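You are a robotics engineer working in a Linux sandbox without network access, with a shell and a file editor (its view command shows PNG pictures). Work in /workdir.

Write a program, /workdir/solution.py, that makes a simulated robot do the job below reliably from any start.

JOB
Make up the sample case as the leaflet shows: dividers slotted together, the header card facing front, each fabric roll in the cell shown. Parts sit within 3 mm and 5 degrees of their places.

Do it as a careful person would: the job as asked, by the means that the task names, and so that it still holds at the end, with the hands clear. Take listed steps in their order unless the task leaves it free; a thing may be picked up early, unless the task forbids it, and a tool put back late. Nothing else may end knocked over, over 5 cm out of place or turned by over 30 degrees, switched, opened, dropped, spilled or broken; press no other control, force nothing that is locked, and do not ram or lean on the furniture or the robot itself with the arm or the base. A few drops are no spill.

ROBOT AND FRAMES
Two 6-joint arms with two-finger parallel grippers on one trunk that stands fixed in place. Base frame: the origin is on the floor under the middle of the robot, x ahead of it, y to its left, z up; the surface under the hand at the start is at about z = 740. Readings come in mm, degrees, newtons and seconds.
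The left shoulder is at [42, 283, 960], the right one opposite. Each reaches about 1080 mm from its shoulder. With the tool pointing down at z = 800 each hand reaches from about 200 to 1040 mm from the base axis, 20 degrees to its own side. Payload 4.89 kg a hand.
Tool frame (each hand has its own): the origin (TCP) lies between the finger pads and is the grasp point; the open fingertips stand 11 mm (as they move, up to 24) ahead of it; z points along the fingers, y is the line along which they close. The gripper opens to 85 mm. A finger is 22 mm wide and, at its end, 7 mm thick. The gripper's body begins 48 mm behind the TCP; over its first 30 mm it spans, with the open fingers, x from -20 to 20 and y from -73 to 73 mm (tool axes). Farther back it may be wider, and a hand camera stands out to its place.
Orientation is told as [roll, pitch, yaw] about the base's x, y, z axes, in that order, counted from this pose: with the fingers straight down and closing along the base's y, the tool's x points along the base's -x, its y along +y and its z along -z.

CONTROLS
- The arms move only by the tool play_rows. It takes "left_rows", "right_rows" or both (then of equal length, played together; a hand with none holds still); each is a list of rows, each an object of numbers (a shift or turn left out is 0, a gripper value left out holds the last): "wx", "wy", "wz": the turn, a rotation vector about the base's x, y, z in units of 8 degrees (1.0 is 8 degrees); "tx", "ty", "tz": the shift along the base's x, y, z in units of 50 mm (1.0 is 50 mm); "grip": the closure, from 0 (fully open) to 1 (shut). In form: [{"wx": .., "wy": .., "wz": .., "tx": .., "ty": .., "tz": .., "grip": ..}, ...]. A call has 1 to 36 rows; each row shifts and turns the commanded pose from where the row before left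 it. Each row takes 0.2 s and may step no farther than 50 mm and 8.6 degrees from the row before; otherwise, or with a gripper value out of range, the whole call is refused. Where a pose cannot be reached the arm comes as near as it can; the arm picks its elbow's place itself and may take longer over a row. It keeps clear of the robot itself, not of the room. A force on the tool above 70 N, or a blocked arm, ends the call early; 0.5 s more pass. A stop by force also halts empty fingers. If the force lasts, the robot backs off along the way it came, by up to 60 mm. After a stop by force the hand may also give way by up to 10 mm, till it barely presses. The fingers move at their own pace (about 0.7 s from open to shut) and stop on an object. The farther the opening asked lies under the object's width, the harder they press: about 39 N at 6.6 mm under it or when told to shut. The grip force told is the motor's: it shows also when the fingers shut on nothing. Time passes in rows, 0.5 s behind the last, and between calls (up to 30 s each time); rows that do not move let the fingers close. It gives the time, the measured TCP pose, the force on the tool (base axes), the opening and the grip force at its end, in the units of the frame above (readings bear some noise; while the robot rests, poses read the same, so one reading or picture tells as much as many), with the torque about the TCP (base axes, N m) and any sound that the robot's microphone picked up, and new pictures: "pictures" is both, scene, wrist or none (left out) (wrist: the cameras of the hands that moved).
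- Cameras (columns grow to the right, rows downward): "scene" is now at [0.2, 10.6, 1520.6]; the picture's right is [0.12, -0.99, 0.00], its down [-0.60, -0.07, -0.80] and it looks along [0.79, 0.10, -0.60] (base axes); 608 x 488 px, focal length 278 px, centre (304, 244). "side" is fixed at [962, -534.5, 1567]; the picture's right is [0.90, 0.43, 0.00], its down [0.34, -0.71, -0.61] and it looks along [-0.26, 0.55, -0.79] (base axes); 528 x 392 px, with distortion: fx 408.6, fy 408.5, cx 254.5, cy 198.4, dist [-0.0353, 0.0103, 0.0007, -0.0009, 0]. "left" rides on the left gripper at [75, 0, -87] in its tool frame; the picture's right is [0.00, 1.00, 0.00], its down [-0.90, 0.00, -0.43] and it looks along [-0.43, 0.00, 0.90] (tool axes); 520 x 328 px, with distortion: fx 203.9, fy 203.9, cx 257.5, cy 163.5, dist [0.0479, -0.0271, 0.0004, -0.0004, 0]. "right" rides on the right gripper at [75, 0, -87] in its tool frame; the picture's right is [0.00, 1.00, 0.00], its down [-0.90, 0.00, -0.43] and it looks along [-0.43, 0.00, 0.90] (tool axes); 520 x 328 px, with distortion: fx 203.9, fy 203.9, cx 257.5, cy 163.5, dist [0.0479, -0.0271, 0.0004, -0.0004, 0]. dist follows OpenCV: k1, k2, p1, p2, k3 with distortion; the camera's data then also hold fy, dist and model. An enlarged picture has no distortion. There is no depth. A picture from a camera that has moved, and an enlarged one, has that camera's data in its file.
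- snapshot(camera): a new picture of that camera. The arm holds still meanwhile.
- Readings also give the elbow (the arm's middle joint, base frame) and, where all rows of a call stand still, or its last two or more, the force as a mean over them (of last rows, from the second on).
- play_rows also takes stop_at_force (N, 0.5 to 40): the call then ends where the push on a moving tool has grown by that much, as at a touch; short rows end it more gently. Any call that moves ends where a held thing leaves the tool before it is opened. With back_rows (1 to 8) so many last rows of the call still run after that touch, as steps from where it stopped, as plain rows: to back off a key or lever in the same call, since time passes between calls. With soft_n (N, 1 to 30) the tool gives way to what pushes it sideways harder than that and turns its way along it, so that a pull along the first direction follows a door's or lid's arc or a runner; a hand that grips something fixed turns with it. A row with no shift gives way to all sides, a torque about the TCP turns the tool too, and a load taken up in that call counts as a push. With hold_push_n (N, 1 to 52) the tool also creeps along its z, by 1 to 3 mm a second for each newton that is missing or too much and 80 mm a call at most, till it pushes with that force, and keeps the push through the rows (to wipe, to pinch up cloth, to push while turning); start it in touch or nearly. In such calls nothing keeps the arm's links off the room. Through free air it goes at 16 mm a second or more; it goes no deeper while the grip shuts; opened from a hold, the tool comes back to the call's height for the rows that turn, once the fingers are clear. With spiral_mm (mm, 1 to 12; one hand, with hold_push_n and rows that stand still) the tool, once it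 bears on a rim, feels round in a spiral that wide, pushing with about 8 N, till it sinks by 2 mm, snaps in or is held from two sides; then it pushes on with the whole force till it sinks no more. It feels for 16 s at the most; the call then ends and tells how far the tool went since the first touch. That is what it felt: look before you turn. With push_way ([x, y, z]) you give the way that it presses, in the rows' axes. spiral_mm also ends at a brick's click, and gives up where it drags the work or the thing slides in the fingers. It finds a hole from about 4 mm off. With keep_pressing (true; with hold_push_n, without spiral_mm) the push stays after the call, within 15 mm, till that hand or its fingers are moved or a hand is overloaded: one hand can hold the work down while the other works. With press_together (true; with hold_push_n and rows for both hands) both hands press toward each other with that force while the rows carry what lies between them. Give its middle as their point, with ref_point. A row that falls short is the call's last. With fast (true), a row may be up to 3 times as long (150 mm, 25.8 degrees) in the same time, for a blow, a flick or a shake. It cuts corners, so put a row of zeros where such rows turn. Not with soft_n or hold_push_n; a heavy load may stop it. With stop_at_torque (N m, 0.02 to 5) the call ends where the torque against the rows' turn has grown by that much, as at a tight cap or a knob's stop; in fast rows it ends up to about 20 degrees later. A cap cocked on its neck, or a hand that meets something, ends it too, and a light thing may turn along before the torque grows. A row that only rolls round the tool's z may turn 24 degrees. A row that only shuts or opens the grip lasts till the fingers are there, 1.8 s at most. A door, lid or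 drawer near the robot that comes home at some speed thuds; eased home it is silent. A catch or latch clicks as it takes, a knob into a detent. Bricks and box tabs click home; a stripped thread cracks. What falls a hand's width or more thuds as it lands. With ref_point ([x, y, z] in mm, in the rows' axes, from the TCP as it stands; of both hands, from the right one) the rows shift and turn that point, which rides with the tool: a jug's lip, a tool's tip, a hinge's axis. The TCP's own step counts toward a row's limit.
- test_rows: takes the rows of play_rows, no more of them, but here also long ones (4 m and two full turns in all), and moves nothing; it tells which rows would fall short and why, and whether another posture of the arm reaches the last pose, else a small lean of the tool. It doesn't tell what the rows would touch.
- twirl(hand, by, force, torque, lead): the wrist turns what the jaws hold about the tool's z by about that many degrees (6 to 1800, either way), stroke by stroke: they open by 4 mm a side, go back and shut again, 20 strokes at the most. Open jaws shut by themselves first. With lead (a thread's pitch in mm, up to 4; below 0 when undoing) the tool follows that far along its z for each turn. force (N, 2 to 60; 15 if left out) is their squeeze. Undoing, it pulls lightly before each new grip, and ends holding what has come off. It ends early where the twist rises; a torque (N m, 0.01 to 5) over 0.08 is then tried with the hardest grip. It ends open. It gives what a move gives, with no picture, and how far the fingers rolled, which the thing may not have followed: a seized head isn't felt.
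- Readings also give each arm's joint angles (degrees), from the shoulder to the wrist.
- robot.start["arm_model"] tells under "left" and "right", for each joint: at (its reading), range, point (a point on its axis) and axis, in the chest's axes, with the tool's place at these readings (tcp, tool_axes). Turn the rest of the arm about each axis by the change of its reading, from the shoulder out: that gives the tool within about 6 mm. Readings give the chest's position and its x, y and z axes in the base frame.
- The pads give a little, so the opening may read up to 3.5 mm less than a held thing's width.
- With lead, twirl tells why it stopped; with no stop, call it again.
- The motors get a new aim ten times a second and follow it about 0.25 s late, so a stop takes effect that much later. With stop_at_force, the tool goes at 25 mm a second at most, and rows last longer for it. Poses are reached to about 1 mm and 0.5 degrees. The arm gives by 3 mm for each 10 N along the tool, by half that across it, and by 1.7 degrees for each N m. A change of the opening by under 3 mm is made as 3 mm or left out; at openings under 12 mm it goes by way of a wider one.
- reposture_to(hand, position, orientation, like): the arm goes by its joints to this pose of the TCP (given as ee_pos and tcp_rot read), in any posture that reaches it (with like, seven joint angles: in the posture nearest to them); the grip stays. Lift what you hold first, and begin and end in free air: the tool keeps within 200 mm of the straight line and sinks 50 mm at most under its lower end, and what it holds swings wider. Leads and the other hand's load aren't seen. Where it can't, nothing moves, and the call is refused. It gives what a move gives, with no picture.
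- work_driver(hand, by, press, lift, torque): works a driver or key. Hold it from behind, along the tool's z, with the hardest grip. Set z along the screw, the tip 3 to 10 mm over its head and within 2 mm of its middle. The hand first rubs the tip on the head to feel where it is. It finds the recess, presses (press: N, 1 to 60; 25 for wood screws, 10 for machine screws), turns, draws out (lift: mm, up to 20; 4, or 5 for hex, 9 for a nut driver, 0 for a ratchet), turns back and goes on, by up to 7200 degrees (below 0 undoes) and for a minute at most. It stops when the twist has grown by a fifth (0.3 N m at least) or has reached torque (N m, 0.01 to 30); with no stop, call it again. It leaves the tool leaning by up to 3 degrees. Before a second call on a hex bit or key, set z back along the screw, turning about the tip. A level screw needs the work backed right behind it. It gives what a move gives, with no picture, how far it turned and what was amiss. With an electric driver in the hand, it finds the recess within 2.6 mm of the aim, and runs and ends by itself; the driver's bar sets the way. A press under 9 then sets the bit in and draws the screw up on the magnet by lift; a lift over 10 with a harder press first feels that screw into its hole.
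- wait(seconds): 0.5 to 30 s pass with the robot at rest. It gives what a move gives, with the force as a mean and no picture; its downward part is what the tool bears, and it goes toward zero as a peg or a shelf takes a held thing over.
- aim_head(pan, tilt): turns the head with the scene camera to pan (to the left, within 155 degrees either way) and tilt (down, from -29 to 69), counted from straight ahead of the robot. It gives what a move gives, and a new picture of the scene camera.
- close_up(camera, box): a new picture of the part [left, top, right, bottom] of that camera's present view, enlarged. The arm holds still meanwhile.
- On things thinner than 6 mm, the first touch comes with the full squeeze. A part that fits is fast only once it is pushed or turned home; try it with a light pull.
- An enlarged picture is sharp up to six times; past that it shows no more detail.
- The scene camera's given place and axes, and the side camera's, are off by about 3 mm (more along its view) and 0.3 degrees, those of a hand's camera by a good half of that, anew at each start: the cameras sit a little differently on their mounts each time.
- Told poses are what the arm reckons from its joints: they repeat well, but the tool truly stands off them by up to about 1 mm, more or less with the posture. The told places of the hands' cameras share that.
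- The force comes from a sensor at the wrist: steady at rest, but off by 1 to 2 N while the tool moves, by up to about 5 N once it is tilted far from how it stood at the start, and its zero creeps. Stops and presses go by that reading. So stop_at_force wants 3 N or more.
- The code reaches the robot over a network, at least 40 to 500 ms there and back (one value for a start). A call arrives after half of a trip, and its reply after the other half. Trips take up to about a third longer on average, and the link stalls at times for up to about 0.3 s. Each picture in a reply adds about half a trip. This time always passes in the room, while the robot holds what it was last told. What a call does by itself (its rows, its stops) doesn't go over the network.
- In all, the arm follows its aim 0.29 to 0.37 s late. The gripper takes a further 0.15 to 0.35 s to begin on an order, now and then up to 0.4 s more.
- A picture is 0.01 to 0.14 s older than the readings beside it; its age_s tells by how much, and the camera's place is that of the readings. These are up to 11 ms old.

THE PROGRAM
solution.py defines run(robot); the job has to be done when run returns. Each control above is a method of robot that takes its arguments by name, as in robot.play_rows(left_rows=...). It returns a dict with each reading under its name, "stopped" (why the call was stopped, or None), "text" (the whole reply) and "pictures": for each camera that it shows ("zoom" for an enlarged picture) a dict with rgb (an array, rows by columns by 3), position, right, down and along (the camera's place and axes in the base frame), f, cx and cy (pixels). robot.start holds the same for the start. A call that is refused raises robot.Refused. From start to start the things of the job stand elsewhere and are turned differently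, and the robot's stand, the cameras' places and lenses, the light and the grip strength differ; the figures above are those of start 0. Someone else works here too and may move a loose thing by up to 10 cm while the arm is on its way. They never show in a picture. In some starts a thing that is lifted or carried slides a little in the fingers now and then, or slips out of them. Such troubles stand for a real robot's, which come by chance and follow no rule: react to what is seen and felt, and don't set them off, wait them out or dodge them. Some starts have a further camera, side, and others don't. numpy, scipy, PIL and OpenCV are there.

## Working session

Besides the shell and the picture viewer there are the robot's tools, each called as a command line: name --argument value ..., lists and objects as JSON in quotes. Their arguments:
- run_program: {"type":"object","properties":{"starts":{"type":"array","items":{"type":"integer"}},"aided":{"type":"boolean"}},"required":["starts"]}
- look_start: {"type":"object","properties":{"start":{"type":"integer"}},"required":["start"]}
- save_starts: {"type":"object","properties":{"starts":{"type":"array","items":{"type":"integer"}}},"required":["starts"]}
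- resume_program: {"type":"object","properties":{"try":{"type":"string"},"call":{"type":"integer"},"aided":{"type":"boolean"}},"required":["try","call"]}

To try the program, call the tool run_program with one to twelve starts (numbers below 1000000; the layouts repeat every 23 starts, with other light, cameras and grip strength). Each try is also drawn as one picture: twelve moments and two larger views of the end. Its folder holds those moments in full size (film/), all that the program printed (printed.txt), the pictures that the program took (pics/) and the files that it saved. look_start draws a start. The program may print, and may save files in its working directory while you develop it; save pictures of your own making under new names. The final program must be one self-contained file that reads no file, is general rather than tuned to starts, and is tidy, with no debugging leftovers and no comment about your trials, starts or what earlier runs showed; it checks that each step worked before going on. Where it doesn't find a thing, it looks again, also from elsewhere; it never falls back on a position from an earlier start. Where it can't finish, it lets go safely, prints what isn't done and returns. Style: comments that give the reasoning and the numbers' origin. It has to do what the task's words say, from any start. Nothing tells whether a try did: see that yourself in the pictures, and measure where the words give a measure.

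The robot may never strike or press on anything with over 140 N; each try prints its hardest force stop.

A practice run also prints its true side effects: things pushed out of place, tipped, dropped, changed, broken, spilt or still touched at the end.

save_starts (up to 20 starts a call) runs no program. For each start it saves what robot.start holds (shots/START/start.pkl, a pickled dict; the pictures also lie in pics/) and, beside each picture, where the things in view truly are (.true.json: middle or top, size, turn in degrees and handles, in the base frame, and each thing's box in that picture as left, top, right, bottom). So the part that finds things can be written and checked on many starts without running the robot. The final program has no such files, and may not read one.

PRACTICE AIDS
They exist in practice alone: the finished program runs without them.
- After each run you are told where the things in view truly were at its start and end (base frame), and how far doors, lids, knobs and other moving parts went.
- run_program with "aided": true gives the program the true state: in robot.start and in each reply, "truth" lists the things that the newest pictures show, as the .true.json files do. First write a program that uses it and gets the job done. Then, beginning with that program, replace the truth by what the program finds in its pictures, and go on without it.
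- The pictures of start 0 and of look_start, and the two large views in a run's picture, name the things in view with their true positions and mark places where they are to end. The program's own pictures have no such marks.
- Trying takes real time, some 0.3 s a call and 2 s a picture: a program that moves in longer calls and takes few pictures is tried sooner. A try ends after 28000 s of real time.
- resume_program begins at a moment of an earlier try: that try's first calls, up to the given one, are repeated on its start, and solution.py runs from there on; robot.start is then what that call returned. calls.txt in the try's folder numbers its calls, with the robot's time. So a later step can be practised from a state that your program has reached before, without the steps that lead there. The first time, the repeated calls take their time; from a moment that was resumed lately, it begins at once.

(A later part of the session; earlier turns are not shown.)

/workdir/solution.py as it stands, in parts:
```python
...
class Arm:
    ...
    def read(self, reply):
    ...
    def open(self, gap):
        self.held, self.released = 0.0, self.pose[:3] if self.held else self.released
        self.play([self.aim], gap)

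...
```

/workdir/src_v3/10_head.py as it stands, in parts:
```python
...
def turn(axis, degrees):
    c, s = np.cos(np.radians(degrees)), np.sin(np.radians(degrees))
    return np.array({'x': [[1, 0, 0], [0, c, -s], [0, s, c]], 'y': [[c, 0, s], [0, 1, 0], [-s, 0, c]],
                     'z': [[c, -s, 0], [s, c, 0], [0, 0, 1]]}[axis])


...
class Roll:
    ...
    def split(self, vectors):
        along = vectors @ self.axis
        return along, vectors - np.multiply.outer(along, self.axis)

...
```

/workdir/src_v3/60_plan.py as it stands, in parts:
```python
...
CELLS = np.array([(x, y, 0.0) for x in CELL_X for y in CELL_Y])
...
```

run_program --starts '[160,161,162,163,164,165,166,167,168,169,170,171]'

```text
start 160: the program ran to its end; ended at 530 s after 315 calls; force stops 0; side effects: none; picture: runs/056_start160/film.png
truly, at the start (base frame, mm): sample case middle [801.0, 43.0, 769.0], turned -12.0 degrees; long divider middle [680.0, 269.0, 768.0], turned -88.0 degrees; cross divider middle [760.0, 272.0, 768.0], turned -88.0 degrees; long divider middle [720.0, 271.0, 768.0], turned -88.0 degrees; cross divider middle [800.0, 273.0, 768.0], turned -88.0 degrees; header card middle [837.0, 275.0, 810.0], turned -88.0 degrees; fabric roll middle [845.0, -181.0, 775.0], turned -103.0 degrees; fabric roll middle [943.0, -266.0, 775.0], turned -76.0 degrees; fabric roll middle [706.0, -99.0, 775.0], turned -103.0 degrees; fabric roll middle [913.0, -112.0, 775.0], turned -85.0 degrees; fabric roll middle [733.0, -242.0, 775.0], turned -155.0 degrees; fabric roll middle [908.0, -184.0, 775.0], turned -83.0 degrees; fabric roll middle [775.0, -130.0, 775.0], turned -70.0 degrees; fabric roll middle [854.0, -256.0, 775.0], turned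 -92.0 degrees; fabric roll middle [842.0, -96.0, 775.0], turned -7.0 degrees; slotted block middle [760.0, 272.0, 750.0], turned -88.0 degrees
truly, at the end (base frame, mm): sample case middle [866.0, 61.0, 769.0], turned -69.0 degrees; long divider middle [884.0, 67.0, 767.0], turned -69.0 degrees; cross divider middle [871.0, 35.0, 767.0], turned -159.0 degrees; long divider middle [840.0, 51.0, 767.0], turned -69.0 degrees; cross divider middle [853.0, 83.0, 767.0], turned -159.0 degrees; header card middle [938.0, 89.0, 809.0], turned -69.0 degrees; fabric roll middle [886.0, 122.0, 782.0], turned -58.0 degrees; fabric roll middle [905.0, 74.0, 782.0], turned -24.0 degrees; fabric roll middle [923.0, 28.0, 782.0], turned -69.0 degrees; fabric roll middle [843.0, 107.0, 782.0], turned -44.0 degrees; fabric roll middle [861.0, 58.0, 782.0], turned -109.0 degrees; fabric roll middle [880.0, 11.0, 782.0], turned -38.0 degrees; fabric roll middle [799.0, 89.0, 782.0], turned -31.0 degrees; fabric roll middle [818.0, 42.0, 782.0], turned -43.0 degrees; fabric roll middle [836.0, -5.0, 782.0], turned 31.0 degrees
The case is made up.

start 161: the program ran to its end; ended at 489 s after 306 calls; force stops 0; side effects: none; picture: runs/056_start161/film.png
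truly, at the start (base frame, mm): sample case middle [789.0, -10.0, 769.0], turned -101.0 degrees; long divider middle [647.0, 182.0, 768.0], turned -57.0 degrees; cross divider middle [714.0, 226.0, 768.0], turned -57.0 degrees; long divider middle [680.0, 204.0, 768.0], turned -57.0 degrees; cross divider middle [747.0, 248.0, 768.0], turned -57.0 degrees; header card middle [778.0, 269.0, 810.0], turned -57.0 degrees; fabric roll middle [735.0, -219.0, 775.0], turned -89.0 degrees; fabric roll middle [891.0, -292.0, 775.0], turned -79.0 degrees; fabric roll middle [646.0, -127.0, 775.0], turned -95.0 degrees; fabric roll middle [831.0, -163.0, 775.0], turned -94.0 degrees; fabric roll middle [611.0, -289.0, 775.0], turned -86.0 degrees; fabric roll middle [931.0, -217.0, 775.0], turned -113.0 degrees; fabric roll middle [619.0, -230.0, 775.0], turned -87.0 degrees; fabric roll middle [683.0, -308.0, 775.0], turned 111.0 degrees; fabric roll middle [721.0, -163.0, 775.0], turned -92.0 degrees; slotted block middle [714.0, 226.0, 750.0], turned -57.0 degrees
truly, at the end (base frame, mm): sample case middle [789.0, -9.0, 769.0], turned -100.0 degrees; long divider middle [808.0, -13.0, 767.0], turned -100.0 degrees; cross divider middle [780.0, -33.0, 767.0], turned 170.0 degrees; long divider middle [761.0, -4.0, 767.0], turned -100.0 degrees; cross divider middle [789.0, 16.0, 767.0], turned 170.0 degrees; header card middle [865.0, -22.0, 809.0], turned -100.0 degrees; fabric roll middle [839.0, 33.0, 782.0], turned -81.0 degrees; fabric roll middle [831.0, -16.0, 782.0], turned -58.0 degrees; fabric roll middle [821.0, -67.0, 782.0], turned -88.0 degrees; fabric roll middle [793.0, 41.0, 782.0], turned -82.0 degrees; fabric roll middle [783.0, -9.0, 782.0],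 turned -79.0 degrees; fabric roll middle [774.0, -59.0, 782.0], turned -96.0 degrees; fabric roll middle [747.0, 50.0, 782.0], turned -76.0 degrees; fabric roll middle [738.0, -1.0, 782.0], turned 130.0 degrees; fabric roll middle [727.0, -51.0, 782.0], turned -83.0 degrees
The case is made up.

start 162: the program ran to its end; ended at 508 s after 304 calls; force stops 0; side effects: none; picture: runs/056_start162/film.png
truly, at the start (base frame, mm): sample case middle [785.0, 23.0, 769.0], turned -87.0 degrees; long divider middle [791.0, 243.0, 768.0], turned -90.0 degrees; cross divider middle [871.0, 243.0, 768.0], turned -90.0 degrees; long divider middle [831.0, 243.0, 768.0], turned -90.0 degrees; cross divider middle [911.0, 243.0, 768.0], turned -90.0 degrees; header card middle [948.0, 243.0, 810.0], turned -90.0 degrees; fabric roll middle [792.0, -208.0, 775.0], turned -98.0 degrees; fabric roll middle [890.0, -324.0, 775.0], turned -81.0 degrees; fabric roll middle [641.0, -59.0, 775.0], turned -58.0 degrees; fabric roll middle [946.0, -117.0, 775.0], turned 148.0 degrees; fabric roll middle [670.0, -266.0, 775.0], turned -77.0 degrees; fabric roll middle [976.0, -184.0, 775.0], turned -99.0 degrees; fabric roll middle [668.0, -153.0, 775.0], turned -107.0 degrees; fabric roll middle [803.0, -332.0, 775.0], turned -59.0 degrees; fabric roll middle [837.0, -143.0, 775.0], turned -75.0 degrees; slotted block middle [871.0, 243.0, 750.0], turned -90.0 degrees
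truly, at the end (base frame, mm): sample case middle [785.0, 24.0, 769.0], turned -87.0 degrees; long divider middle [803.0, 24.0, 767.0], turned -87.0 degrees; cross divider middle [781.0, -2.0, 767.0], turned -177.0 degrees; long divider middle [756.0, 22.0, 767.0], turned -87.0 degrees; cross divider middle [779.0, 49.0, 767.0], turned -177.0 degrees; header card middle [862.0, 29.0, 809.0], turned -87.0 degrees; fabric roll middle [823.0, 77.0, 782.0], turned -71.0 degrees; fabric roll middle [826.0, 25.0, 782.0], turned -44.0 degrees; fabric roll middle [829.0, -26.0, 782.0], turned -47.0 degrees; fabric roll middle [777.0, 74.0, 782.0], turned 172.0 degrees; fabric roll middle [780.0, 23.0, 782.0], turned -48.0 degrees; fabric roll middle [781.0, -28.0, 782.0], turned -71.0 degrees; fabric roll middle [730.0, 71.0, 782.0], turned -86.0 degrees; fabric roll middle [733.0, 20.0, 782.0], turned -22.0 degrees; fabric roll middle [736.0, -31.0, 782.0], turned -52.0 degrees
The case is made up.

start 163: the program ran to its end; ended at 488 s after 298 calls; force stops 0; side effects: none; picture: runs/056_start163/film.png
truly, at the start (base frame, mm): sample case middle [835.0, 128.0, 769.0], turned 91.0 degrees; long divider middle [762.0, 384.0, 768.0], turned -111.0 degrees; cross divider middle [836.0, 355.0, 768.0], turned -111.0 degrees; long divider middle [799.0, 369.0, 768.0], turned -111.0 degrees; cross divider middle [874.0, 340.0, 768.0], turned -111.0 degrees; header card middle [908.0, 326.0, 810.0], turned -111.0 degrees; fabric roll middle [928.0, -131.0, 775.0], turned -88.0 degrees; fabric roll middle [940.0, -195.0, 775.0], turned -76.0 degrees; fabric roll middle [791.0, -114.0, 775.0], turned -96.0 degrees; fabric roll middle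 [934.0, -30.0, 775.0], turned -97.0 degrees; fabric roll middle [630.0, -189.0, 775.0], turned -64.0 degrees; fabric roll middle [857.0, -118.0, 775.0], turned 61.0 degrees; fabric roll middle [706.0, -152.0, 775.0], turned -82.0 degrees; fabric roll middle [825.0, -190.0, 775.0], turned -74.0 degrees; fabric roll middle [681.0, -28.0, 775.0], turned -54.0 degrees; slotted block middle [836.0, 355.0, 750.0], turned -111.0 degrees
truly, at the end (base frame, mm): sample case middle [824.0, 106.0, 769.0], turned -64.0 degrees; long divider middle [841.0, 114.0, 767.0], turned -64.0 degrees; cross divider middle [832.0, 81.0, 767.0], turned -154.0 degrees; long divider middle [799.0, 93.0, 767.0], turned -64.0 degrees; cross divider middle [809.0, 127.0, 767.0], turned -154.0 degrees; header card middle [893.0, 141.0, 809.0], turned -64.0 degrees; fabric roll middle [840.0, 169.0, 782.0], turned -21.0 degrees; fabric roll middle [862.0, 124.0, 782.0], turned -24.0 degrees; fabric roll middle [884.0, 78.0, 782.0], turned -52.0 degrees; fabric roll middle [797.0, 149.0, 782.0], turned -56.0 degrees; fabric roll middle [819.0, 103.0, 782.0], turned -20.0 degrees; fabric roll middle [842.0, 57.0, 782.0], turned 106.0 degrees; fabric roll middle [755.0, 129.0, 782.0], turned -35.0 degrees; fabric roll middle [777.0, 83.0, 782.0], turned -25.0 degrees; fabric roll middle [799.0, 37.0, 782.0], turned -21.0 degrees
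The case is made up.

start 164: the program ran to its end; ended at 493 s after 290 calls; force stops 0; side effects: none; picture: runs/056_start164/film.png
truly, at the start (base frame, mm): sample case middle [852.0, 106.0, 769.0], turned -90.0 degrees; long divider middle [844.0, 379.0, 768.0], turned -123.0 degrees; cross divider middle [911.0, 335.0, 768.0], turned -123.0 degrees; long divider middle [877.0, 357.0, 768.0], turned -123.0 degrees; cross divider middle [944.0, 313.0, 768.0], turned -123.0 degrees; header card middle [975.0, 293.0, 810.0], turned -123.0 degrees; fabric roll middle [811.0, -133.0, 775.0], turned -86.0 degrees; fabric roll middle [883.0, -230.0, 775.0], turned -51.0 degrees; fabric roll middle [622.0, 56.0, 775.0], turned -98.0 degrees; fabric roll middle [896.0, -58.0, 775.0], turned -99.0 degrees; fabric roll middle [648.0, -190.0, 775.0], turned -40.0 degrees; fabric roll middle [988.0, -103.0, 775.0], turned -119.0 degrees; fabric roll middle [723.0, -130.0, 775.0], turned -95.0 degrees; fabric roll middle [812.0, -236.0, 775.0], turned -94.0 degrees; fabric roll middle [821.0, -51.0, 775.0], turned -89.0 degrees; slotted block middle [911.0, 335.0, 750.0], turned -123.0 degrees
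truly, at the end (base frame, mm): sample case middle [854.0, 107.0, 769.0], turned -90.0 degrees; long divider middle [872.0, 107.0, 767.0], turned -90.0 degrees; cross divider middle [849.0, 81.0, 767.0], turned -180.0 degrees; long divider middle [826.0, 107.0, 767.0], turned -90.0 degrees; cross divider middle [849.0, 132.0, 767.0], turned -180.0 degrees; header card middle [930.0, 107.0, 809.0], turned -90.0 degrees; fabric roll middle [896.0, 157.0, 782.0], turned -66.0 degrees; fabric roll middle [895.0, 106.0, 782.0], turned -24.0 degrees; fabric roll middle [896.0, 55.0, 782.0], turned -98.0 degrees; fabric roll middle [848.0, 158.0, 782.0], turned -82.0 degrees; fabric roll middle [847.0, 107.0, 782.0], turned -21.0 degrees; fabric roll middle [848.0, 55.0, 782.0], turned -97.0 degrees; fabric roll middle [802.0, 156.0, 782.0], turned -78.0 degrees; fabric roll middle [801.0, 106.0, 782.0], turned -67.0 degrees; fabric roll middle [802.0, 56.0, 782.0], turned -75.0 degrees
The case is made up.

start 165: the program ran to its end; ended at 574 s after 303 calls; force stops 0; side effects: none; picture: runs/056_start165/film.png
truly, at the start (base frame, mm): sample case middle [830.0, -20.0, 769.0], turned -89.0 degrees; long divider middle [773.0, 182.0, 768.0], turned -76.0 degrees; cross divider middle [850.0, 202.0, 768.0], turned -76.0 degrees; long divider middle [811.0, 192.0, 768.0], turned -76.0 degrees; cross divider middle [889.0, 212.0, 768.0], turned -76.0 degrees; header card middle [925.0, 221.0, 810.0], turned -76.0 degrees; fabric roll middle [866.0, -278.0, 775.0], turned -91.0 degrees; fabric roll middle [920.0, -337.0, 775.0], turned -82.0 degrees; fabric roll middle [756.0, -171.0, 775.0], turned 103.0 degrees; fabric roll middle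 [925.0, -166.0, 775.0], turned -97.0 degrees; fabric roll middle [702.0, -255.0, 775.0], turned 165.0 degrees; fabric roll middle [927.0, -253.0, 775.0], turned -68.0 degrees; fabric roll middle [780.0, -320.0, 775.0], turned -114.0 degrees; fabric roll middle [856.0, -375.0, 775.0], turned -91.0 degrees; fabric roll middle [826.0, -219.0, 775.0], turned -92.0 degrees; slotted block middle [850.0, 202.0, 750.0], turned -76.0 degrees
truly, at the end (base frame, mm): sample case middle [830.0, -21.0, 769.0], turned -83.0 degrees; long divider middle [849.0, -19.0, 767.0], turned -84.0 degrees; cross divider middle [829.0, -47.0, 767.0], turned -173.0 degrees; long divider middle [802.0, -25.0, 767.0], turned -83.0 degrees; cross divider middle [823.0, 4.0, 767.0], turned -173.0 degrees; header card middle [907.0, -13.0, 809.0], turned -83.0 degrees; fabric roll middle [866.0, 35.0, 782.0], turned -53.0 degrees; fabric roll middle [871.0, -17.0, 782.0], turned -37.0 degrees; fabric roll middle [878.0, -68.0, 782.0], turned 129.0 degrees; fabric roll middle [819.0, 29.0, 782.0], turned -67.0 degrees; fabric roll middle [825.0, -22.0, 782.0], turned -162.0 degrees; fabric roll middle [831.0, -73.0, 782.0], turned -32.0 degrees; fabric roll middle [773.0, 22.0, 782.0], turned -71.0 degrees; fabric roll middle [778.0, -28.0, 782.0], turned -48.0 degrees; fabric roll middle [784.0, -78.0, 782.0], turned -60.0 degrees
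The case is made up.

start 166: the program ran to its end; ended at 502 s after 318 calls; force stops 0; side effects: none; picture: runs/056_start166/film.png
truly, at the start (base frame, mm): sample case middle [890.0, 70.0, 769.0], turned -96.0 degrees; long divider middle [697.0, 263.0, 768.0], turned -81.0 degrees; cross divider middle [776.0, 277.0, 768.0], turned -81.0 degrees; long divider middle [736.0, 270.0, 768.0], turned -81.0 degrees; cross divider middle [815.0, 283.0, 768.0], turned -81.0 degrees; header card middle [852.0, 289.0, 810.0], turned -81.0 degrees; fabric roll middle [849.0, -165.0, 775.0], turned -121.0 degrees; fabric roll middle [1019.0, -153.0, 775.0], turned -96.0 degrees; fabric roll middle [676.0, 29.0, 775.0], turned -122.0 degrees; fabric roll middle [946.0, -110.0, 775.0], turned -92.0 degrees; fabric roll middle [690.0, -257.0, 775.0], turned 137.0 degrees; fabric roll middle [917.0, -176.0, 775.0], turned -104.0 degrees; fabric roll middle [763.0, -178.0, 775.0], turned -63.0 degrees; fabric roll middle [928.0, -246.0, 775.0], turned -72.0 degrees; fabric roll middle [788.0, -91.0, 775.0], turned 61.0 degrees; slotted block middle [776.0, 277.0, 750.0], turned -81.0 degrees
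truly, at the end (base frame, mm): sample case middle [873.0, 70.0, 769.0], turned -78.0 degrees; long divider middle [891.0, 74.0, 767.0], turned -78.0 degrees; cross divider middle [873.0, 45.0, 767.0], turned -168.0 degrees; long divider middle [845.0, 65.0, 767.0], turned -78.0 degrees; cross divider middle [863.0, 94.0, 767.0], turned -168.0 degrees; header card middle [948.0, 87.0, 809.0], turned -78.0 degrees; fabric roll middle [903.0, 129.0, 782.0], turned -83.0 degrees; fabric roll middle [913.0, 79.0, 782.0], turned -60.0 degrees; fabric roll middle [922.0, 29.0, 782.0], turned -107.0 degrees; fabric roll middle [857.0, 119.0, 782.0], turned -59.0 degrees; fabric roll middle [866.0, 69.0, 782.0], turned 174.0 degrees; fabric roll middle [878.0, 19.0, 782.0], turned -67.0 degrees; fabric roll middle [811.0, 109.0, 782.0], turned -30.0 degrees; fabric roll middle [820.0, 59.0, 782.0], turned -32.0 degrees; fabric roll middle [831.0, 10.0, 782.0], turned 89.0 degrees
The case is made up.

start 167: the program ran to its end; ended at 462 s after 298 calls; force stops 0; side effects: none; picture: runs/056_start167/film.png
truly, at the start (base frame, mm): sample case middle [818.0, -58.0, 769.0], turned 85.0 degrees; long divider middle [744.0, 189.0, 768.0], turned -114.0 degrees; cross divider middle [816.0, 156.0, 768.0], turned -114.0 degrees; long divider middle [780.0, 172.0, 768.0], turned -114.0 degrees; cross divider middle [853.0, 139.0, 768.0], turned -114.0 degrees; header card middle [887.0, 124.0, 810.0], turned -114.0 degrees; fabric roll middle [839.0, -283.0, 775.0], turned -87.0 degrees; fabric roll middle [1022.0, -294.0, 775.0], turned -35.0 degrees; fabric roll middle [756.0, -199.0, 775.0], turned -71.0 degrees; fabric roll middle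 [921.0, -198.0, 775.0], turned -83.0 degrees; fabric roll middle [746.0, -340.0, 775.0], turned -140.0 degrees; fabric roll middle [938.0, -311.0, 775.0], turned 13.0 degrees; fabric roll middle [672.0, -196.0, 775.0], turned -61.0 degrees; fabric roll middle [839.0, -353.0, 775.0], turned -72.0 degrees; fabric roll middle [823.0, -207.0, 775.0], turned -107.0 degrees; slotted block middle [816.0, 156.0, 750.0], turned -114.0 degrees
truly, at the end (base frame, mm): sample case middle [738.0, -59.0, 769.0], turned -64.0 degrees; long divider middle [755.0, -51.0, 767.0], turned -64.0 degrees; cross divider middle [745.0, -84.0, 767.0], turned -154.0 degrees; long divider middle [713.0, -72.0, 767.0], turned -64.0 degrees; cross divider middle [723.0, -38.0, 767.0], turned -154.0 degrees; header card middle [807.0, -25.0, 809.0], turned -64.0 degrees; fabric roll middle [754.0, 5.0, 782.0], turned -32.0 degrees; fabric roll middle [775.0, -42.0, 782.0], turned 22.0 degrees; fabric roll middle [797.0, -88.0, 782.0], turned -23.0 degrees; fabric roll middle [712.0, -16.0, 782.0], turned -32.0 degrees; fabric roll middle [734.0, -62.0, 782.0], turned -81.0 degrees; fabric roll middle [756.0, -108.0, 782.0], turned 72.0 degrees; fabric roll middle [669.0, -37.0, 782.0], turned -15.0 degrees; fabric roll middle [691.0, -82.0, 782.0], turned -11.0 degrees; fabric roll middle [714.0, -128.0, 782.0], turned -56.0 degrees
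The case is made up.

start 168: the program ran to its end; ended at 484 s after 310 calls; force stops 0; side effects: none; picture: runs/056_start168/film.png
truly, at the start (base frame, mm): sample case middle [853.0, -20.0, 769.0], turned -90.0 degrees; long divider middle [827.0, 200.0, 768.0], turned -92.0 degrees; cross divider middle [907.0, 197.0, 768.0], turned -92.0 degrees; long divider middle [867.0, 198.0, 768.0], turned -92.0 degrees; cross divider middle [947.0, 196.0, 768.0], turned -92.0 degrees; header card middle [984.0, 195.0, 810.0], turned -92.0 degrees; fabric roll middle [856.0, -271.0, 775.0], turned -111.0 degrees; fabric roll middle [984.0, -352.0, 775.0], turned -11.0 degrees; fabric roll middle [704.0, -183.0, 775.0], turned -88.0 degrees; fabric roll middle [930.0, -172.0, 775.0], turned -90.0 degrees; fabric roll middle [733.0, -370.0, 775.0], turned -111.0 degrees; fabric roll middle [987.0, -253.0, 775.0], turned 9.0 degrees; fabric roll middle [677.0, -250.0, 775.0], turned -83.0 degrees; fabric roll middle [867.0, -377.0, 775.0], turned -118.0 degrees; fabric roll middle [766.0, -211.0, 775.0], turned -90.0 degrees; slotted block middle [907.0, 197.0, 750.0], turned -92.0 degrees
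truly, at the end (base frame, mm): sample case middle [829.0, -13.0, 769.0], turned -84.0 degrees; long divider middle [847.0, -10.0, 767.0], turned -84.0 degrees; cross divider middle [826.0, -38.0, 767.0], turned -174.0 degrees; long divider middle [800.0, -15.0, 767.0], turned -84.0 degrees; cross divider middle [821.0, 12.0, 767.0], turned -174.0 degrees; header card middle [905.0, -3.0, 809.0], turned -84.0 degrees; fabric roll middle [865.0, 42.0, 782.0], turned -75.0 degrees; fabric roll middle [870.0, -9.0, 782.0], turned 32.0 degrees; fabric roll middle [876.0, -58.0, 782.0], turned -62.0 degrees; fabric roll middle [818.0, 36.0, 782.0], turned -59.0 degrees; fabric roll middle [823.0, -13.0, 782.0], turned -69.0 degrees; fabric roll middle [829.0, -65.0, 782.0], turned 44.0 degrees; fabric roll middle [771.0, 33.0, 782.0], turned -52.0 degrees; fabric roll middle [776.0, -19.0, 782.0], turned -75.0 degrees; fabric roll middle [781.0, -70.0, 782.0], turned -61.0 degrees
The case is made up.

start 169: the program ran to its end; ended at 607 s after 310 calls; force stops 0; side effects: none; picture: runs/056_start169/film.png
truly, at the start (base frame, mm): sample case middle [888.0, -57.0, 769.0], turned -92.0 degrees; long divider middle [669.0, 155.0, 768.0], turned -94.0 degrees; cross divider middle [748.0, 150.0, 768.0], turned -94.0 degrees; long divider middle [708.0, 153.0, 768.0], turned -94.0 degrees; cross divider middle [788.0, 147.0, 768.0], turned -94.0 degrees; header card middle [825.0, 144.0, 810.0], turned -94.0 degrees; fabric roll middle [862.0, -279.0, 775.0], turned 156.0 degrees; fabric roll middle [1041.0, -343.0, 775.0], turned -92.0 degrees; fabric roll middle [705.0, -190.0, 775.0], turned -95.0 degrees; fabric roll middle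 [913.0, -213.0, 775.0], turned -87.0 degrees; fabric roll middle [716.0, -360.0, 775.0], turned -118.0 degrees; fabric roll middle [976.0, -186.0, 775.0], turned -71.0 degrees; fabric roll middle [715.0, -250.0, 775.0], turned -100.0 degrees; fabric roll middle [832.0, -367.0, 775.0], turned -61.0 degrees; fabric roll middle [817.0, -205.0, 775.0], turned -94.0 degrees; slotted block middle [748.0, 150.0, 750.0], turned -94.0 degrees
truly, at the end (base frame, mm): sample case middle [810.0, -50.0, 769.0], turned -86.0 degrees; long divider middle [829.0, -49.0, 767.0], turned -86.0 degrees; cross divider middle [807.0, -76.0, 767.0], turned -176.0 degrees; long divider middle [782.0, -52.0, 767.0], turned -86.0 degrees; cross divider middle [804.0, -25.0, 767.0], turned -176.0 degrees; header card middle [887.0, -43.0, 809.0], turned -86.0 degrees; fabric roll middle [848.0, 3.0, 782.0], turned -169.0 degrees; fabric roll middle [851.0, -48.0, 782.0], turned -53.0 degrees; fabric roll middle [855.0, -98.0, 782.0], turned -40.0 degrees; fabric roll middle [801.0, 1.0, 782.0], turned -57.0 degrees; fabric roll middle [804.0, -50.0, 782.0], turned -79.0 degrees; fabric roll middle [807.0, -102.0, 782.0], turned -53.0 degrees; fabric roll middle [754.0, -4.0, 782.0], turned -70.0 degrees; fabric roll middle [757.0, -54.0, 782.0], turned -21.0 degrees; fabric roll middle [761.0, -105.0, 782.0], turned -66.0 degrees
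The case is made up.

start 170: the program ran to its end; ended at 471 s after 289 calls; force stops 0; side effects: none; picture: runs/056_start170/film.png
truly, at the start (base frame, mm): sample case middle [832.0, 8.0, 769.0], turned -103.0 degrees; long divider middle [754.0, 269.0, 768.0], turned -121.0 degrees; cross divider middle [822.0, 227.0, 768.0], turned -121.0 degrees; long divider middle [788.0, 248.0, 768.0], turned -121.0 degrees; cross divider middle [857.0, 207.0, 768.0], turned -121.0 degrees; header card middle [888.0, 187.0, 810.0], turned -121.0 degrees; fabric roll middle [865.0, -239.0, 775.0], turned -81.0 degrees; fabric roll middle [937.0, -320.0, 775.0], turned -94.0 degrees; fabric roll middle [747.0, -152.0, 775.0], turned -90.0 degrees; fabric roll middle [914.0, -164.0, 775.0], turned -87.0 degrees; fabric roll middle [663.0, -238.0, 775.0], turned -105.0 degrees; fabric roll middle [931.0, -235.0, 775.0], turned -81.0 degrees; fabric roll middle [688.0, -110.0, 775.0], turned 10.0 degrees; fabric roll middle [751.0, -305.0, 775.0], turned -141.0 degrees; fabric roll middle [842.0, -144.0, 775.0], turned -82.0 degrees; slotted block middle [822.0, 227.0, 750.0], turned -121.0 degrees
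truly, at the end (base frame, mm): sample case middle [824.0, -9.0, 769.0], turned -86.0 degrees; long divider middle [842.0, -8.0, 767.0], turned -86.0 degrees; cross divider middle [820.0, -35.0, 767.0], turned -176.0 degrees; long divider middle [796.0, -11.0, 767.0], turned -86.0 degrees; cross divider middle [818.0, 16.0, 767.0], turned -176.0 degrees; header card middle [901.0, -4.0, 809.0], turned -86.0 degrees; fabric roll middle [861.0, 43.0, 782.0], turned -49.0 degrees; fabric roll middle [866.0, -6.0, 782.0], turned -57.0 degrees; fabric roll middle [869.0, -58.0, 782.0], turned -67.0 degrees; fabric roll middle [815.0, 40.0, 782.0], turned -60.0 degrees; fabric roll middle [819.0, -10.0, 782.0], turned -77.0 degrees; fabric roll middle [823.0, -61.0, 782.0], turned -49.0 degrees; fabric roll middle [768.0, 38.0, 782.0], turned 28.0 degrees; fabric roll middle [772.0, -14.0, 782.0], turned -106.0 degrees; fabric roll middle [775.0, -64.0, 782.0], turned -57.0 degrees
The case is made up.

start 171: the program ran to its end; ended at 462 s after 298 calls; force stops 0; side effects: none; picture: runs/056_start171/film.png
truly, at the start (base frame, mm): sample case middle [821.0, 20.0, 769.0], turned -91.0 degrees; long divider middle [726.0, 236.0, 768.0], turned -89.0 degrees; cross divider middle [806.0, 237.0, 768.0], turned -89.0 degrees; long divider middle [766.0, 237.0, 768.0], turned -89.0 degrees; cross divider middle [846.0, 238.0, 768.0], turned -89.0 degrees; header card middle [884.0, 238.0, 810.0], turned -89.0 degrees; fabric roll middle [857.0, -221.0, 775.0], turned -87.0 degrees; fabric roll middle [932.0, -278.0, 775.0], turned -90.0 degrees; fabric roll middle [667.0, -62.0, 775.0], turned -14.0 degrees; fabric roll middle [985.0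, -107.0, 775.0], turned 49.0 degrees; fabric roll middle [693.0, -209.0, 775.0], turned -116.0 degrees; fabric roll middle [1014.0, -178.0, 775.0], turned -121.0 degrees; fabric roll middle [734.0, -114.0, 775.0], turned 111.0 degrees; fabric roll middle [841.0, -332.0, 775.0], turned -108.0 degrees; fabric roll middle [818.0, -139.0, 775.0], turned -66.0 degrees; slotted block middle [806.0, 237.0, 750.0], turned -89.0 degrees
truly, at the end (base frame, mm): sample case middle [821.0, 20.0, 769.0], turned -91.0 degrees; long divider middle [840.0, 19.0, 767.0], turned -91.0 degrees; cross divider middle [816.0, -6.0, 767.0], turned 179.0 degrees; long divider middle [793.0, 20.0, 767.0], turned -91.0 degrees; cross divider middle [817.0, 46.0, 767.0], turned 179.0 degrees; header card middle [898.0, 20.0, 809.0], turned -91.0 degrees; fabric roll middle [864.0, 69.0, 782.0], turned -62.0 degrees; fabric roll middle [863.0, 18.0, 782.0], turned -60.0 degrees; fabric roll middle [863.0, -32.0, 782.0], turned -5.0 degrees; fabric roll middle [817.0, 71.0, 782.0], turned 70.0 degrees; fabric roll middle [815.0, 21.0, 782.0], turned -95.0 degrees; fabric roll middle [815.0, -31.0, 782.0], turned -96.0 degrees; fabric roll middle [770.0, 71.0, 782.0], turned 125.0 degrees; fabric roll middle [769.0, 21.0, 782.0], turned -75.0 degrees; fabric roll middle [768.0, -31.0, 782.0], turned -47.0 degrees
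The case is made up.
```

```bash
cd /workdir; cat > verify.py <<'E'
import sys, numpy as np
sys.path.insert(0,'/workdir'); from lib import turn, CELLS
want=np.array([(18.5,0),(-5,-25.5),(-28.5,0),(-5,25.5),(77,0)]+[c[:2] for c in CELLS])
for l in sys.stdin:
    if not l.strip(): continue
    s,*v=map(float,l.split()); c,yaw,p=np.array(v[:2]),v[2],np.array(v[3:]).reshape(-1,2)
    best=min((np.linalg.norm((p-c)@turn('z',yaw+90+d)[:2,:2]-want,axis=1) for d in np.linspace(-.5,.5,11)),key=lambda e:(e**2).sum())
    print(int(s),'flat %.1f rolls %.1f'%(best[:5].max(),best[5:].max()))
E
python3 verify.py <<'E'
160 866 61 -69 884 67 871 35 840 51 853 83 938 89 886 122 905 74 923 28 843 107 861 58 880 11 799 89 818 42 836 -5
161 789 -9 -100 808 -13 780 -33 761 -4 789 16 865 -22 839 33 831 -16 821 -67 793 41 783 -9 774 -59 747 50 738 -1 727 -51
162 785 24 -87 803 24 781 -2 756 22 779 49 862 29 823 77 826 25 829 -26 777 74 780 23 781 -28 730 71 733 20 736 -31
163 824 106 -64 841 114 832 81 799 93 809 127 893 141 840 169 862 124 884 78 797 149 819 103 842 57 755 129 777 83 799 37
164 854 107 -90 872 107 849 81 826 107 849 132 930 107 896 157 895 106 896 55 848 158 847 107 848 55 802 156 801 106 802 56
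165 830 -21 -83 849 -19 829 -47 802 -25 823 4 907 -13 866 35 871 -17 878 -68 819 29 825 -22 831 -73 773 22 778 -28 784 -78
166 873 70 -78 891 74 873 45 845 65 863 94 948 87 903 129 913 79 922 29 857 119 866 69 878 19 811 109 820 59 831 10
167 738 -59 -64 755 -51 745 -84 713 -72 723 -38 807 -25 754 5 775 -42 797 -88 712 -16 734 -62 756 -108 669 -37 691 -82 714 -128
168 829 -13 -84 847 -10 826 -38 800 -15 821 12 905 -3 865 42 870 -9 876 -58 818 36 823 -13 829 -65 771 33 776 -19 781 -70
169 810 -50 -86 829 -49 807 -76 782 -52 804 -25 887 -43 848 3 851 -48 855 -98 801 1 804 -50 807 -102 754 -4 757 -54 761 -105
170 824 -9 -86 842 -8 820 -35 796 -11 818 16 901 -4 861 43 866 -6 869 -58 815 40 819 -10 823 -61 768 38 772 -14 775 -64
171 821 20 -91 840 19 816 -6 793 20 817 46 898 20 864 69 863 18 863 -32 817 71 815 21 815 -31 770 71 769 21 768 -31
E
grep -ciE "left the tool|thud" runs/056_*/calls.txt; head -5 runs/056_start160/calls.txt
```

```text
160 flat 1.0 rolls 2.1
161 flat 1.1 rolls 2.1
162 flat 1.1 rolls 2.0
163 flat 1.3 rolls 1.4
164 flat 1.0 rolls 2.0
165 flat 1.1 rolls 1.7
166 flat 1.3 rolls 2.6
167 flat 0.8 rolls 1.8
168 flat 1.6 rolls 2.0
169 flat 1.5 rolls 1.8
170 flat 0.8 rolls 2.2
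171 flat 1.2 rolls 1.4
runs/056_start160/calls.txt:0
runs/056_start161/calls.txt:0
runs/056_start162/calls.txt:0
runs/056_start163/calls.txt:0
runs/056_start164/calls.txt:0
runs/056_start165/calls.txt:0
runs/056_start166/calls.txt:0
runs/056_start167/calls.txt:0
runs/056_start168/calls.txt:0
runs/056_start169/calls.txt:0
runs/056_start170/calls.txt:0
runs/056_start171/calls.txt:0
1 1.2 s aim_head
2 3.9 s play_rows
3 6.7 s play_rows
4 6.8 s close_up
5 11.4 s close_up
```

View /workdir/runs/056_start167/film.png

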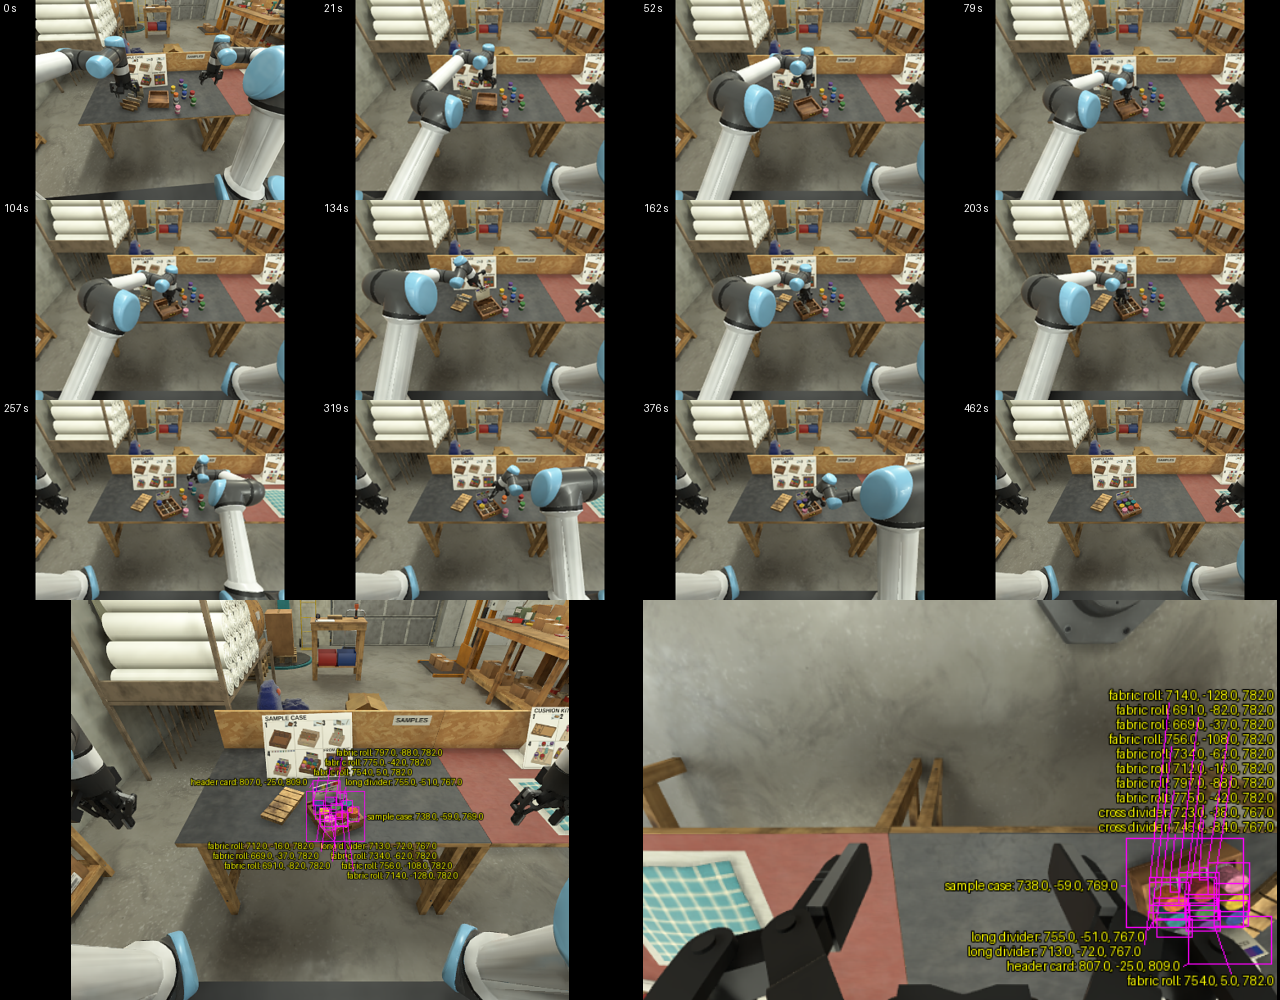

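```bash
cd /workdir && cmp solution.py final_v1.py && echo same && wc -l solution.py && python3 -c "import ast;ast.parse(open('solution.py').read());print('parses')" && grep -nE "open\(|pickle|imwrite|\.save\(|truth|np\.load|start [0-9]|trial|debug|DEBUG" solution.py | head -20; ls runs | tail -15
```

```text
same
2351 solution.py
parses
1107:                self.open(self.gap + 16)
1150:    def open(self, gap):
1163:            self.open(opening)
1616:            arm.open(arm.gap + 16)
1847:            arm.open(WALL_GAP)
1977:                return arm.open(PART_GAP)
1988:                return arm.open(PART_GAP)
2000:        arm.open(PART_GAP)
2094:            giver.open(held.width + MEETING_PLAY)
2202:                arm.open(PICK_GAP + 8)
2267:        arm.open(RELEASE_GAP)
055_start157
055_start158
055_start159
056_start160
056_start161
056_start162
056_start163
056_start164
056_start165
056_start166
056_start167
056_start168
056_start169
056_start170
056_start171
```

```bash
cd /workdir && for d in runs/056_start*; do echo "== $d"; cat $d/printed.txt | head -20; wc -l < $d/calls.txt; tail -1 $d/calls.txt; done
```

```text
== runs/056_start160
The case is made up.
315
315 529.5 s play_rows
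== runs/056_start161
The case is made up.
306
306 489.4 s play_rows
== runs/056_start162
The case is made up.
304
304 507.6 s play_rows
== runs/056_start163
The case is made up.
298
298 487.8 s play_rows
== runs/056_start164
The case is made up.
290
290 492.5 s play_rows
== runs/056_start165
The case is made up.
303
303 573.9 s play_rows
== runs/056_start166
The case is made up.
318
318 502.0 s play_rows
== runs/056_start167
The case is made up.
298
298 461.8 s play_rows
== runs/056_start168
The case is made up.
310
310 483.6 s play_rows
== runs/056_start169
The case is made up.
310
310 607.0 s play_rows
== runs/056_start170
The case is made up.
289
289 471.4 s play_rows
== runs/056_start171
The case is made up.
298
298 462.4 s play_rows
```

```bash
cd /workdir && sed -n 1,60p verify.py; ls runs/056_start160; grep -niE "earlier run|tries|tried|practice|seen in|showed|runs? [0-9]|starts?\b" solution.py | head -30
```

```text
import sys, numpy as np
sys.path.insert(0,'/workdir'); from lib import turn, CELLS
want=np.array([(18.5,0),(-5,-25.5),(-28.5,0),(-5,25.5),(77,0)]+[c[:2] for c in CELLS])
for l in sys.stdin:
    if not l.strip(): continue
    s,*v=map(float,l.split()); c,yaw,p=np.array(v[:2]),v[2],np.array(v[3:]).reshape(-1,2)
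    best=min((np.linalg.norm((p-c)@turn('z',yaw+90+d)[:2,:2]-want,axis=1) for d in np.linspace(-.5,.5,11)),key=lambda e:(e**2).sum())
    print(int(s),'flat %.1f rolls %.1f'%(best[:5].max(),best[5:].max()))
calls.txt
film
film.png
pics
printed.txt
solution.py
115:        start = (eye - self.middle) @ self.axes
117:        a, b = (-self.half - margin - start) / ray, (self.half + margin - start) / ray
149:        (start, start_across), (ray, ray_across) = self.split(eye - self.middle), self.split(points - eye)
150:        a, b = (-ROLL_H / 2 - margin - start) / (ray + 1e-9), (ROLL_H / 2 + margin - start) / (ray + 1e-9)
380:    and which of them showed an edge."""
736:    give lines of sight, along which it is tried at every tilt."""
878:    """Poses of a flat part, the likeliest first: each straight edge is tried as one
976:# From robot.start['arm_model']: the first joints' axes, upper arm plus forearm,
1068:        self.read(robot.start)
1069:        self.aim = self.pose.copy()                # the commanded pose, which the rows start from
1075:        self.lens = robot.start['pictures'][side]
1327:def way_costs(toll, start):
1328:    """The cost of the cheapest way over a lattice from `start` to each cell.  A step
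1332:    cost[start] = 0.0
1360:    start, routes = (span, 25, 25), []
1368:        if spare[start] < 8:
1372:        toll = np.where((free >= min(free[start], 6)) & (spare >= 3), (np.clip(22 - room, 0, 22) / 6) ** 2, NEVER)
1373:        cost = way_costs(toll, start)
2104:        room, start = roomiest('left', [tip_pose(part.middle + 12 * UP, outward + 15.0 * k, lean, 0.0)
2109:        self.travel(arm, shifted(start, 10 * UP), gap=0.0)
2180:        # The other rolls were seen in the same picture as this one, and share its error.
2331:        raise Trouble('it takes too many tries')
```

```bash
cd /workdir && sed -n 1,130p solution.py; echo ...; sed -n 2270,2351p solution.py
```

```text
"""Make up the sample case as its leaflet shows.

The leaflet's order is kept: the two long dividers, then the header card and the
two cross dividers, then the nine fabric rolls.  The left hand first draws the
case round and into the reach of both arms and then does the flat parts; the
right hand does the rolls.  Everything is found afresh in pictures, by fitting
the edges of its known shape, right before it is touched, and looked at again
afterwards.  After any setback the whole table is surveyed anew, and what has
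been moved or has fallen is taken up from where it is.

Lengths are in mm, angles in degrees, forces in N.  A fit's `support` is the
share of its edges that show where they should: over 0.8 for a thing in plain
view, and under a half by chance.  The limits lie between, the lower the more
of the thing is shaded or hidden.  A touch is 5 N, safely over the 1 to 2 N by
which the wrist's sensor errs in motion; parts are pushed home with 12 to 20 N.
"""
import collections
import functools
import itertools

import cv2
import numpy as np
from scipy import ndimage
from scipy.optimize import least_squares, linear_sum_assignment
from scipy.spatial.transform import Rotation

UP = np.array([0.0, 0.0, 1.0])
TABLE = 740.0                      # the top's height, as the task gives it

# The case, measured in enlarged pictures.  Its own x runs from the name plate
# (front) to the card's slot (back), its y to the left; z is the base frame's.
FLOOR, RIM, LIP = TABLE + 7.0, TABLE + 47.5, TABLE + 59.0
CASE_X, CASE_Y = 85.0, 86.0        # half the outer length and width
INNER_FRONT, INNER_BACK, INNER_Y = -74.0, 64.0, 75.0
SLOT_FRONT, CARD_X, SLOT_BACK, SLOT_Y = 75.0, 77.0, 79.0, 61.0
LONG_X = (18.5, -28.5)             # the grooves of the long dividers
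CROSS_Y = (25.5, -25.5)            # and of the cross dividers
MOUTH = 6.4                        # a groove flares to this width at the rim
CELL_X, CELL_Y = (42.0, -5.0, -52.0), (51.0, 0.0, -51.0)

# The slotted block that the flat parts come in.  Its own x runs across the
# slots toward the card, whose print faces the dividers.
BLOCK_X, BLOCK_Y, BLOCK_TOP, SLOT_FLOOR = 100.0, 50.0, TABLE + 20.0, TABLE + 8.0
THICK = 3.0                        # every flat part
SIZE = {'long': (159.0, 40.0), 'cross': (147.0, 40.0), 'card': (120.0, 125.0)}
PART_NAMES = {'long': 'a long divider', 'cross': 'a cross divider', 'card': 'the header card'}
RACKED = (('long', -80.0), ('long', -40.0), ('cross', 0.0), ('cross', 40.0), ('card', 80.0))
CARD_LEAN = -6.0                   # the card's top hangs over by its play in the slot

ROLL_R, ROLL_H = 20.0, 70.0
BAND, BAND_R = (26.6, 43.4), 20.5  # the paper band's edges, from a roll's end, and its radius

# The leaflet is an A3 sheet on a leaning stand.  DISCS are the middles of the
# nine discs of its plan "from above", row by row from the card's end.
SHEET, SHEET_LEAN, DISC_R = (420.0, 297.0), 30.0, 12.0
DISCS = np.array([(135.0 + 31.0 * j, 62.0 + 28.7 * i) for i in (1, 0, -1) for j in (-1, 0, 1)])


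class Trouble(Exception):
    """A step did not work out."""


# ---------------------------------------------------------------- geometry

def turn(axis, degrees):
    c, s = np.cos(np.radians(degrees)), np.sin(np.radians(degrees))
    return np.array({'x': [[1, 0, 0], [0, c, -s], [0, s, c]], 'y': [[c, 0, s], [0, 1, 0], [-s, 0, c]],
                     'z': [[c, -s, 0], [s, c, 0], [0, 0, 1]]}[axis])


def wrap(degrees, period=360.0):
    return (degrees + period / 2) % period - period / 2


def unit(v):
    return v / np.maximum(np.linalg.norm(v, axis=-1, keepdims=True), 1e-9)


def heading(v):
    return float(np.degrees(np.arctan2(v[1], v[0])))


def way(degrees):
    return turn('z', degrees)[:, 0]


def origin_of(pose):
    """A thing on the table has the pose (x, y, yaw).  A fourth number, if
    given, is how much higher than expected a camera sees it."""
    return np.array([pose[0], pose[1], pose[3] if len(pose) > 3 else 0.0])


def placed(pose, points):
    """A thing's own points, in the base frame."""
    return np.asarray(points, float) @ turn('z', pose[2]).T + origin_of(pose)


class Box:
    """An oriented box, for lines of sight and for clearances."""

    def __init__(self, low, high, origin=(0.0, 0.0, 0.0), axes=np.eye(3)):
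        low, high = np.minimum(low, high).astype(float), np.maximum(low, high).astype(float)
        self.axes, self.half = axes, (high - low) / 2
        self.middle = np.asarray(origin, float) + axes @ ((high + low) / 2)

    @classmethod
    def at(cls, pose, low, high):
        return cls(low, high, origin_of(pose), turn('z', pose[2]))

    def distance(self, points):
        d = np.abs((points - self.middle) @ self.axes) - self.half
        return np.linalg.norm(np.maximum(d, 0), axis=-1) + np.minimum(d.max(-1), 0)

    def hides(self, eye, points, margin):
        start = (eye - self.middle) @ self.axes
        ray = (points - eye) @ self.axes + 1e-9
        a, b = (-self.half - margin - start) / ray, (self.half + margin - start) / ray
        enter, leave = np.minimum(a, b).max(-1), np.maximum(a, b).min(-1)
        return (enter < leave) & (enter < 1) & (leave > 0)

    def skin(self, step):
        ticks = [np.linspace(-h, h, int(2 * h / step) + 2) for h in self.half]
        p = np.stack(np.meshgrid(*ticks), -1).reshape(-1, 3)
        return p[(np.abs(p) > self.half - 1e-6).any(1)] @ self.axes.T + self.middle


class Roll:
    """A fabric roll, for lines of sight and for clearances."""

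    def __init__(self, middle, axis=UP):
...
        self.check_roll(self.see_case(arm), arm, cell)

    def next_roll(self):
        """Deals with the first roll round which the fingers have room; those that have
        fallen come first.  At a pinch the fingers may brush a neighbour."""
        standing = [cell for cell, roll in self.rolls.items() if not roll.tilt and roll.top[2] < FLOOR + ROLL_H]
        order = sorted(self.rolls, key=lambda cell: (cell in standing, FILL_ORDER.index(cell)))
        for least, cell in itertools.product((1.5, -2.5), order):
            if self.rolls[cell].tilt:
                if self.set_aside(cell, least=least):
                    return
                continue
            room, *plan = self.plan_roll(cell)
            if room > least:
                return self.fill_cell(cell, *plan)
        if self.case_is_workable():
            raise Trouble('there is no room for the fingers round a roll')
        self.drag_case()

    # ------------------------------------------------------------ the whole

    def step(self):
        """Does the next thing that is due.  Gives whether the job is done."""
        if self.scene_shift is None:
            self.first_look()
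        elif self.astray:
            self.recover_part(SEATS[len(self.fitted)], TAKEN_FROM[len(self.fitted)])
        elif not self.filled and not self.case_is_workable():
            self.drag_case()
        elif not self.left.calibrated:
            self.calibrate(self.left)
        elif len(self.fitted) < len(SEATS):
            self.fit_part(SEATS[len(self.fitted)], TAKEN_FROM[len(self.fitted)])
        elif not self.right.calibrated:
            self.calibrate(self.right)
        elif self.rolls:
            self.next_roll()
        else:
            self.over_case(self.right)
            view = self.see_case(self.right)
            for cell in list(self.filled):
                self.check_roll(view, self.right, cell)
            return not self.rolls
        return False

    def do(self):
        """Step by step; after a trouble everything is looked at again.  Without
        troubles the job takes about 20 steps."""
        for steps in range(60):
            try:
                if self.troubles or not steps:
                    self.let_go(self.left)
                    self.let_go(self.right)
                    self.survey()
                if self.step():
                    return
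                self.troubles = 0
            except self.setbacks as trouble:
                self.troubles += 1
                if self.troubles > 3:
                    raise
        raise Trouble('it takes too many tries')

    def undone(self):
        parts = [PART_NAMES[seat[0]] for seat in SEATS if seat not in self.fitted]
        cells = [f'row {cell // 3 + 1} column {cell % 3 + 1}' for cell in range(len(CELLS)) if cell not in self.filled]
        return ', '.join(parts + [f'the roll for {cell}' for cell in cells]) or 'the last check'


def run(robot):
    job = Job(robot)
    try:
        job.do()
        print('The case is made up.')
    except job.setbacks as trouble:
        print(f'Stopped, as {trouble}.  Not done: {job.undone()}.')
    for arm in (job.left, job.right):
        try:
            job.let_go(arm)
            job.park(arm)
        except job.setbacks as trouble:
            print(f'The {arm.side} hand is not parked, as {trouble}.')
```

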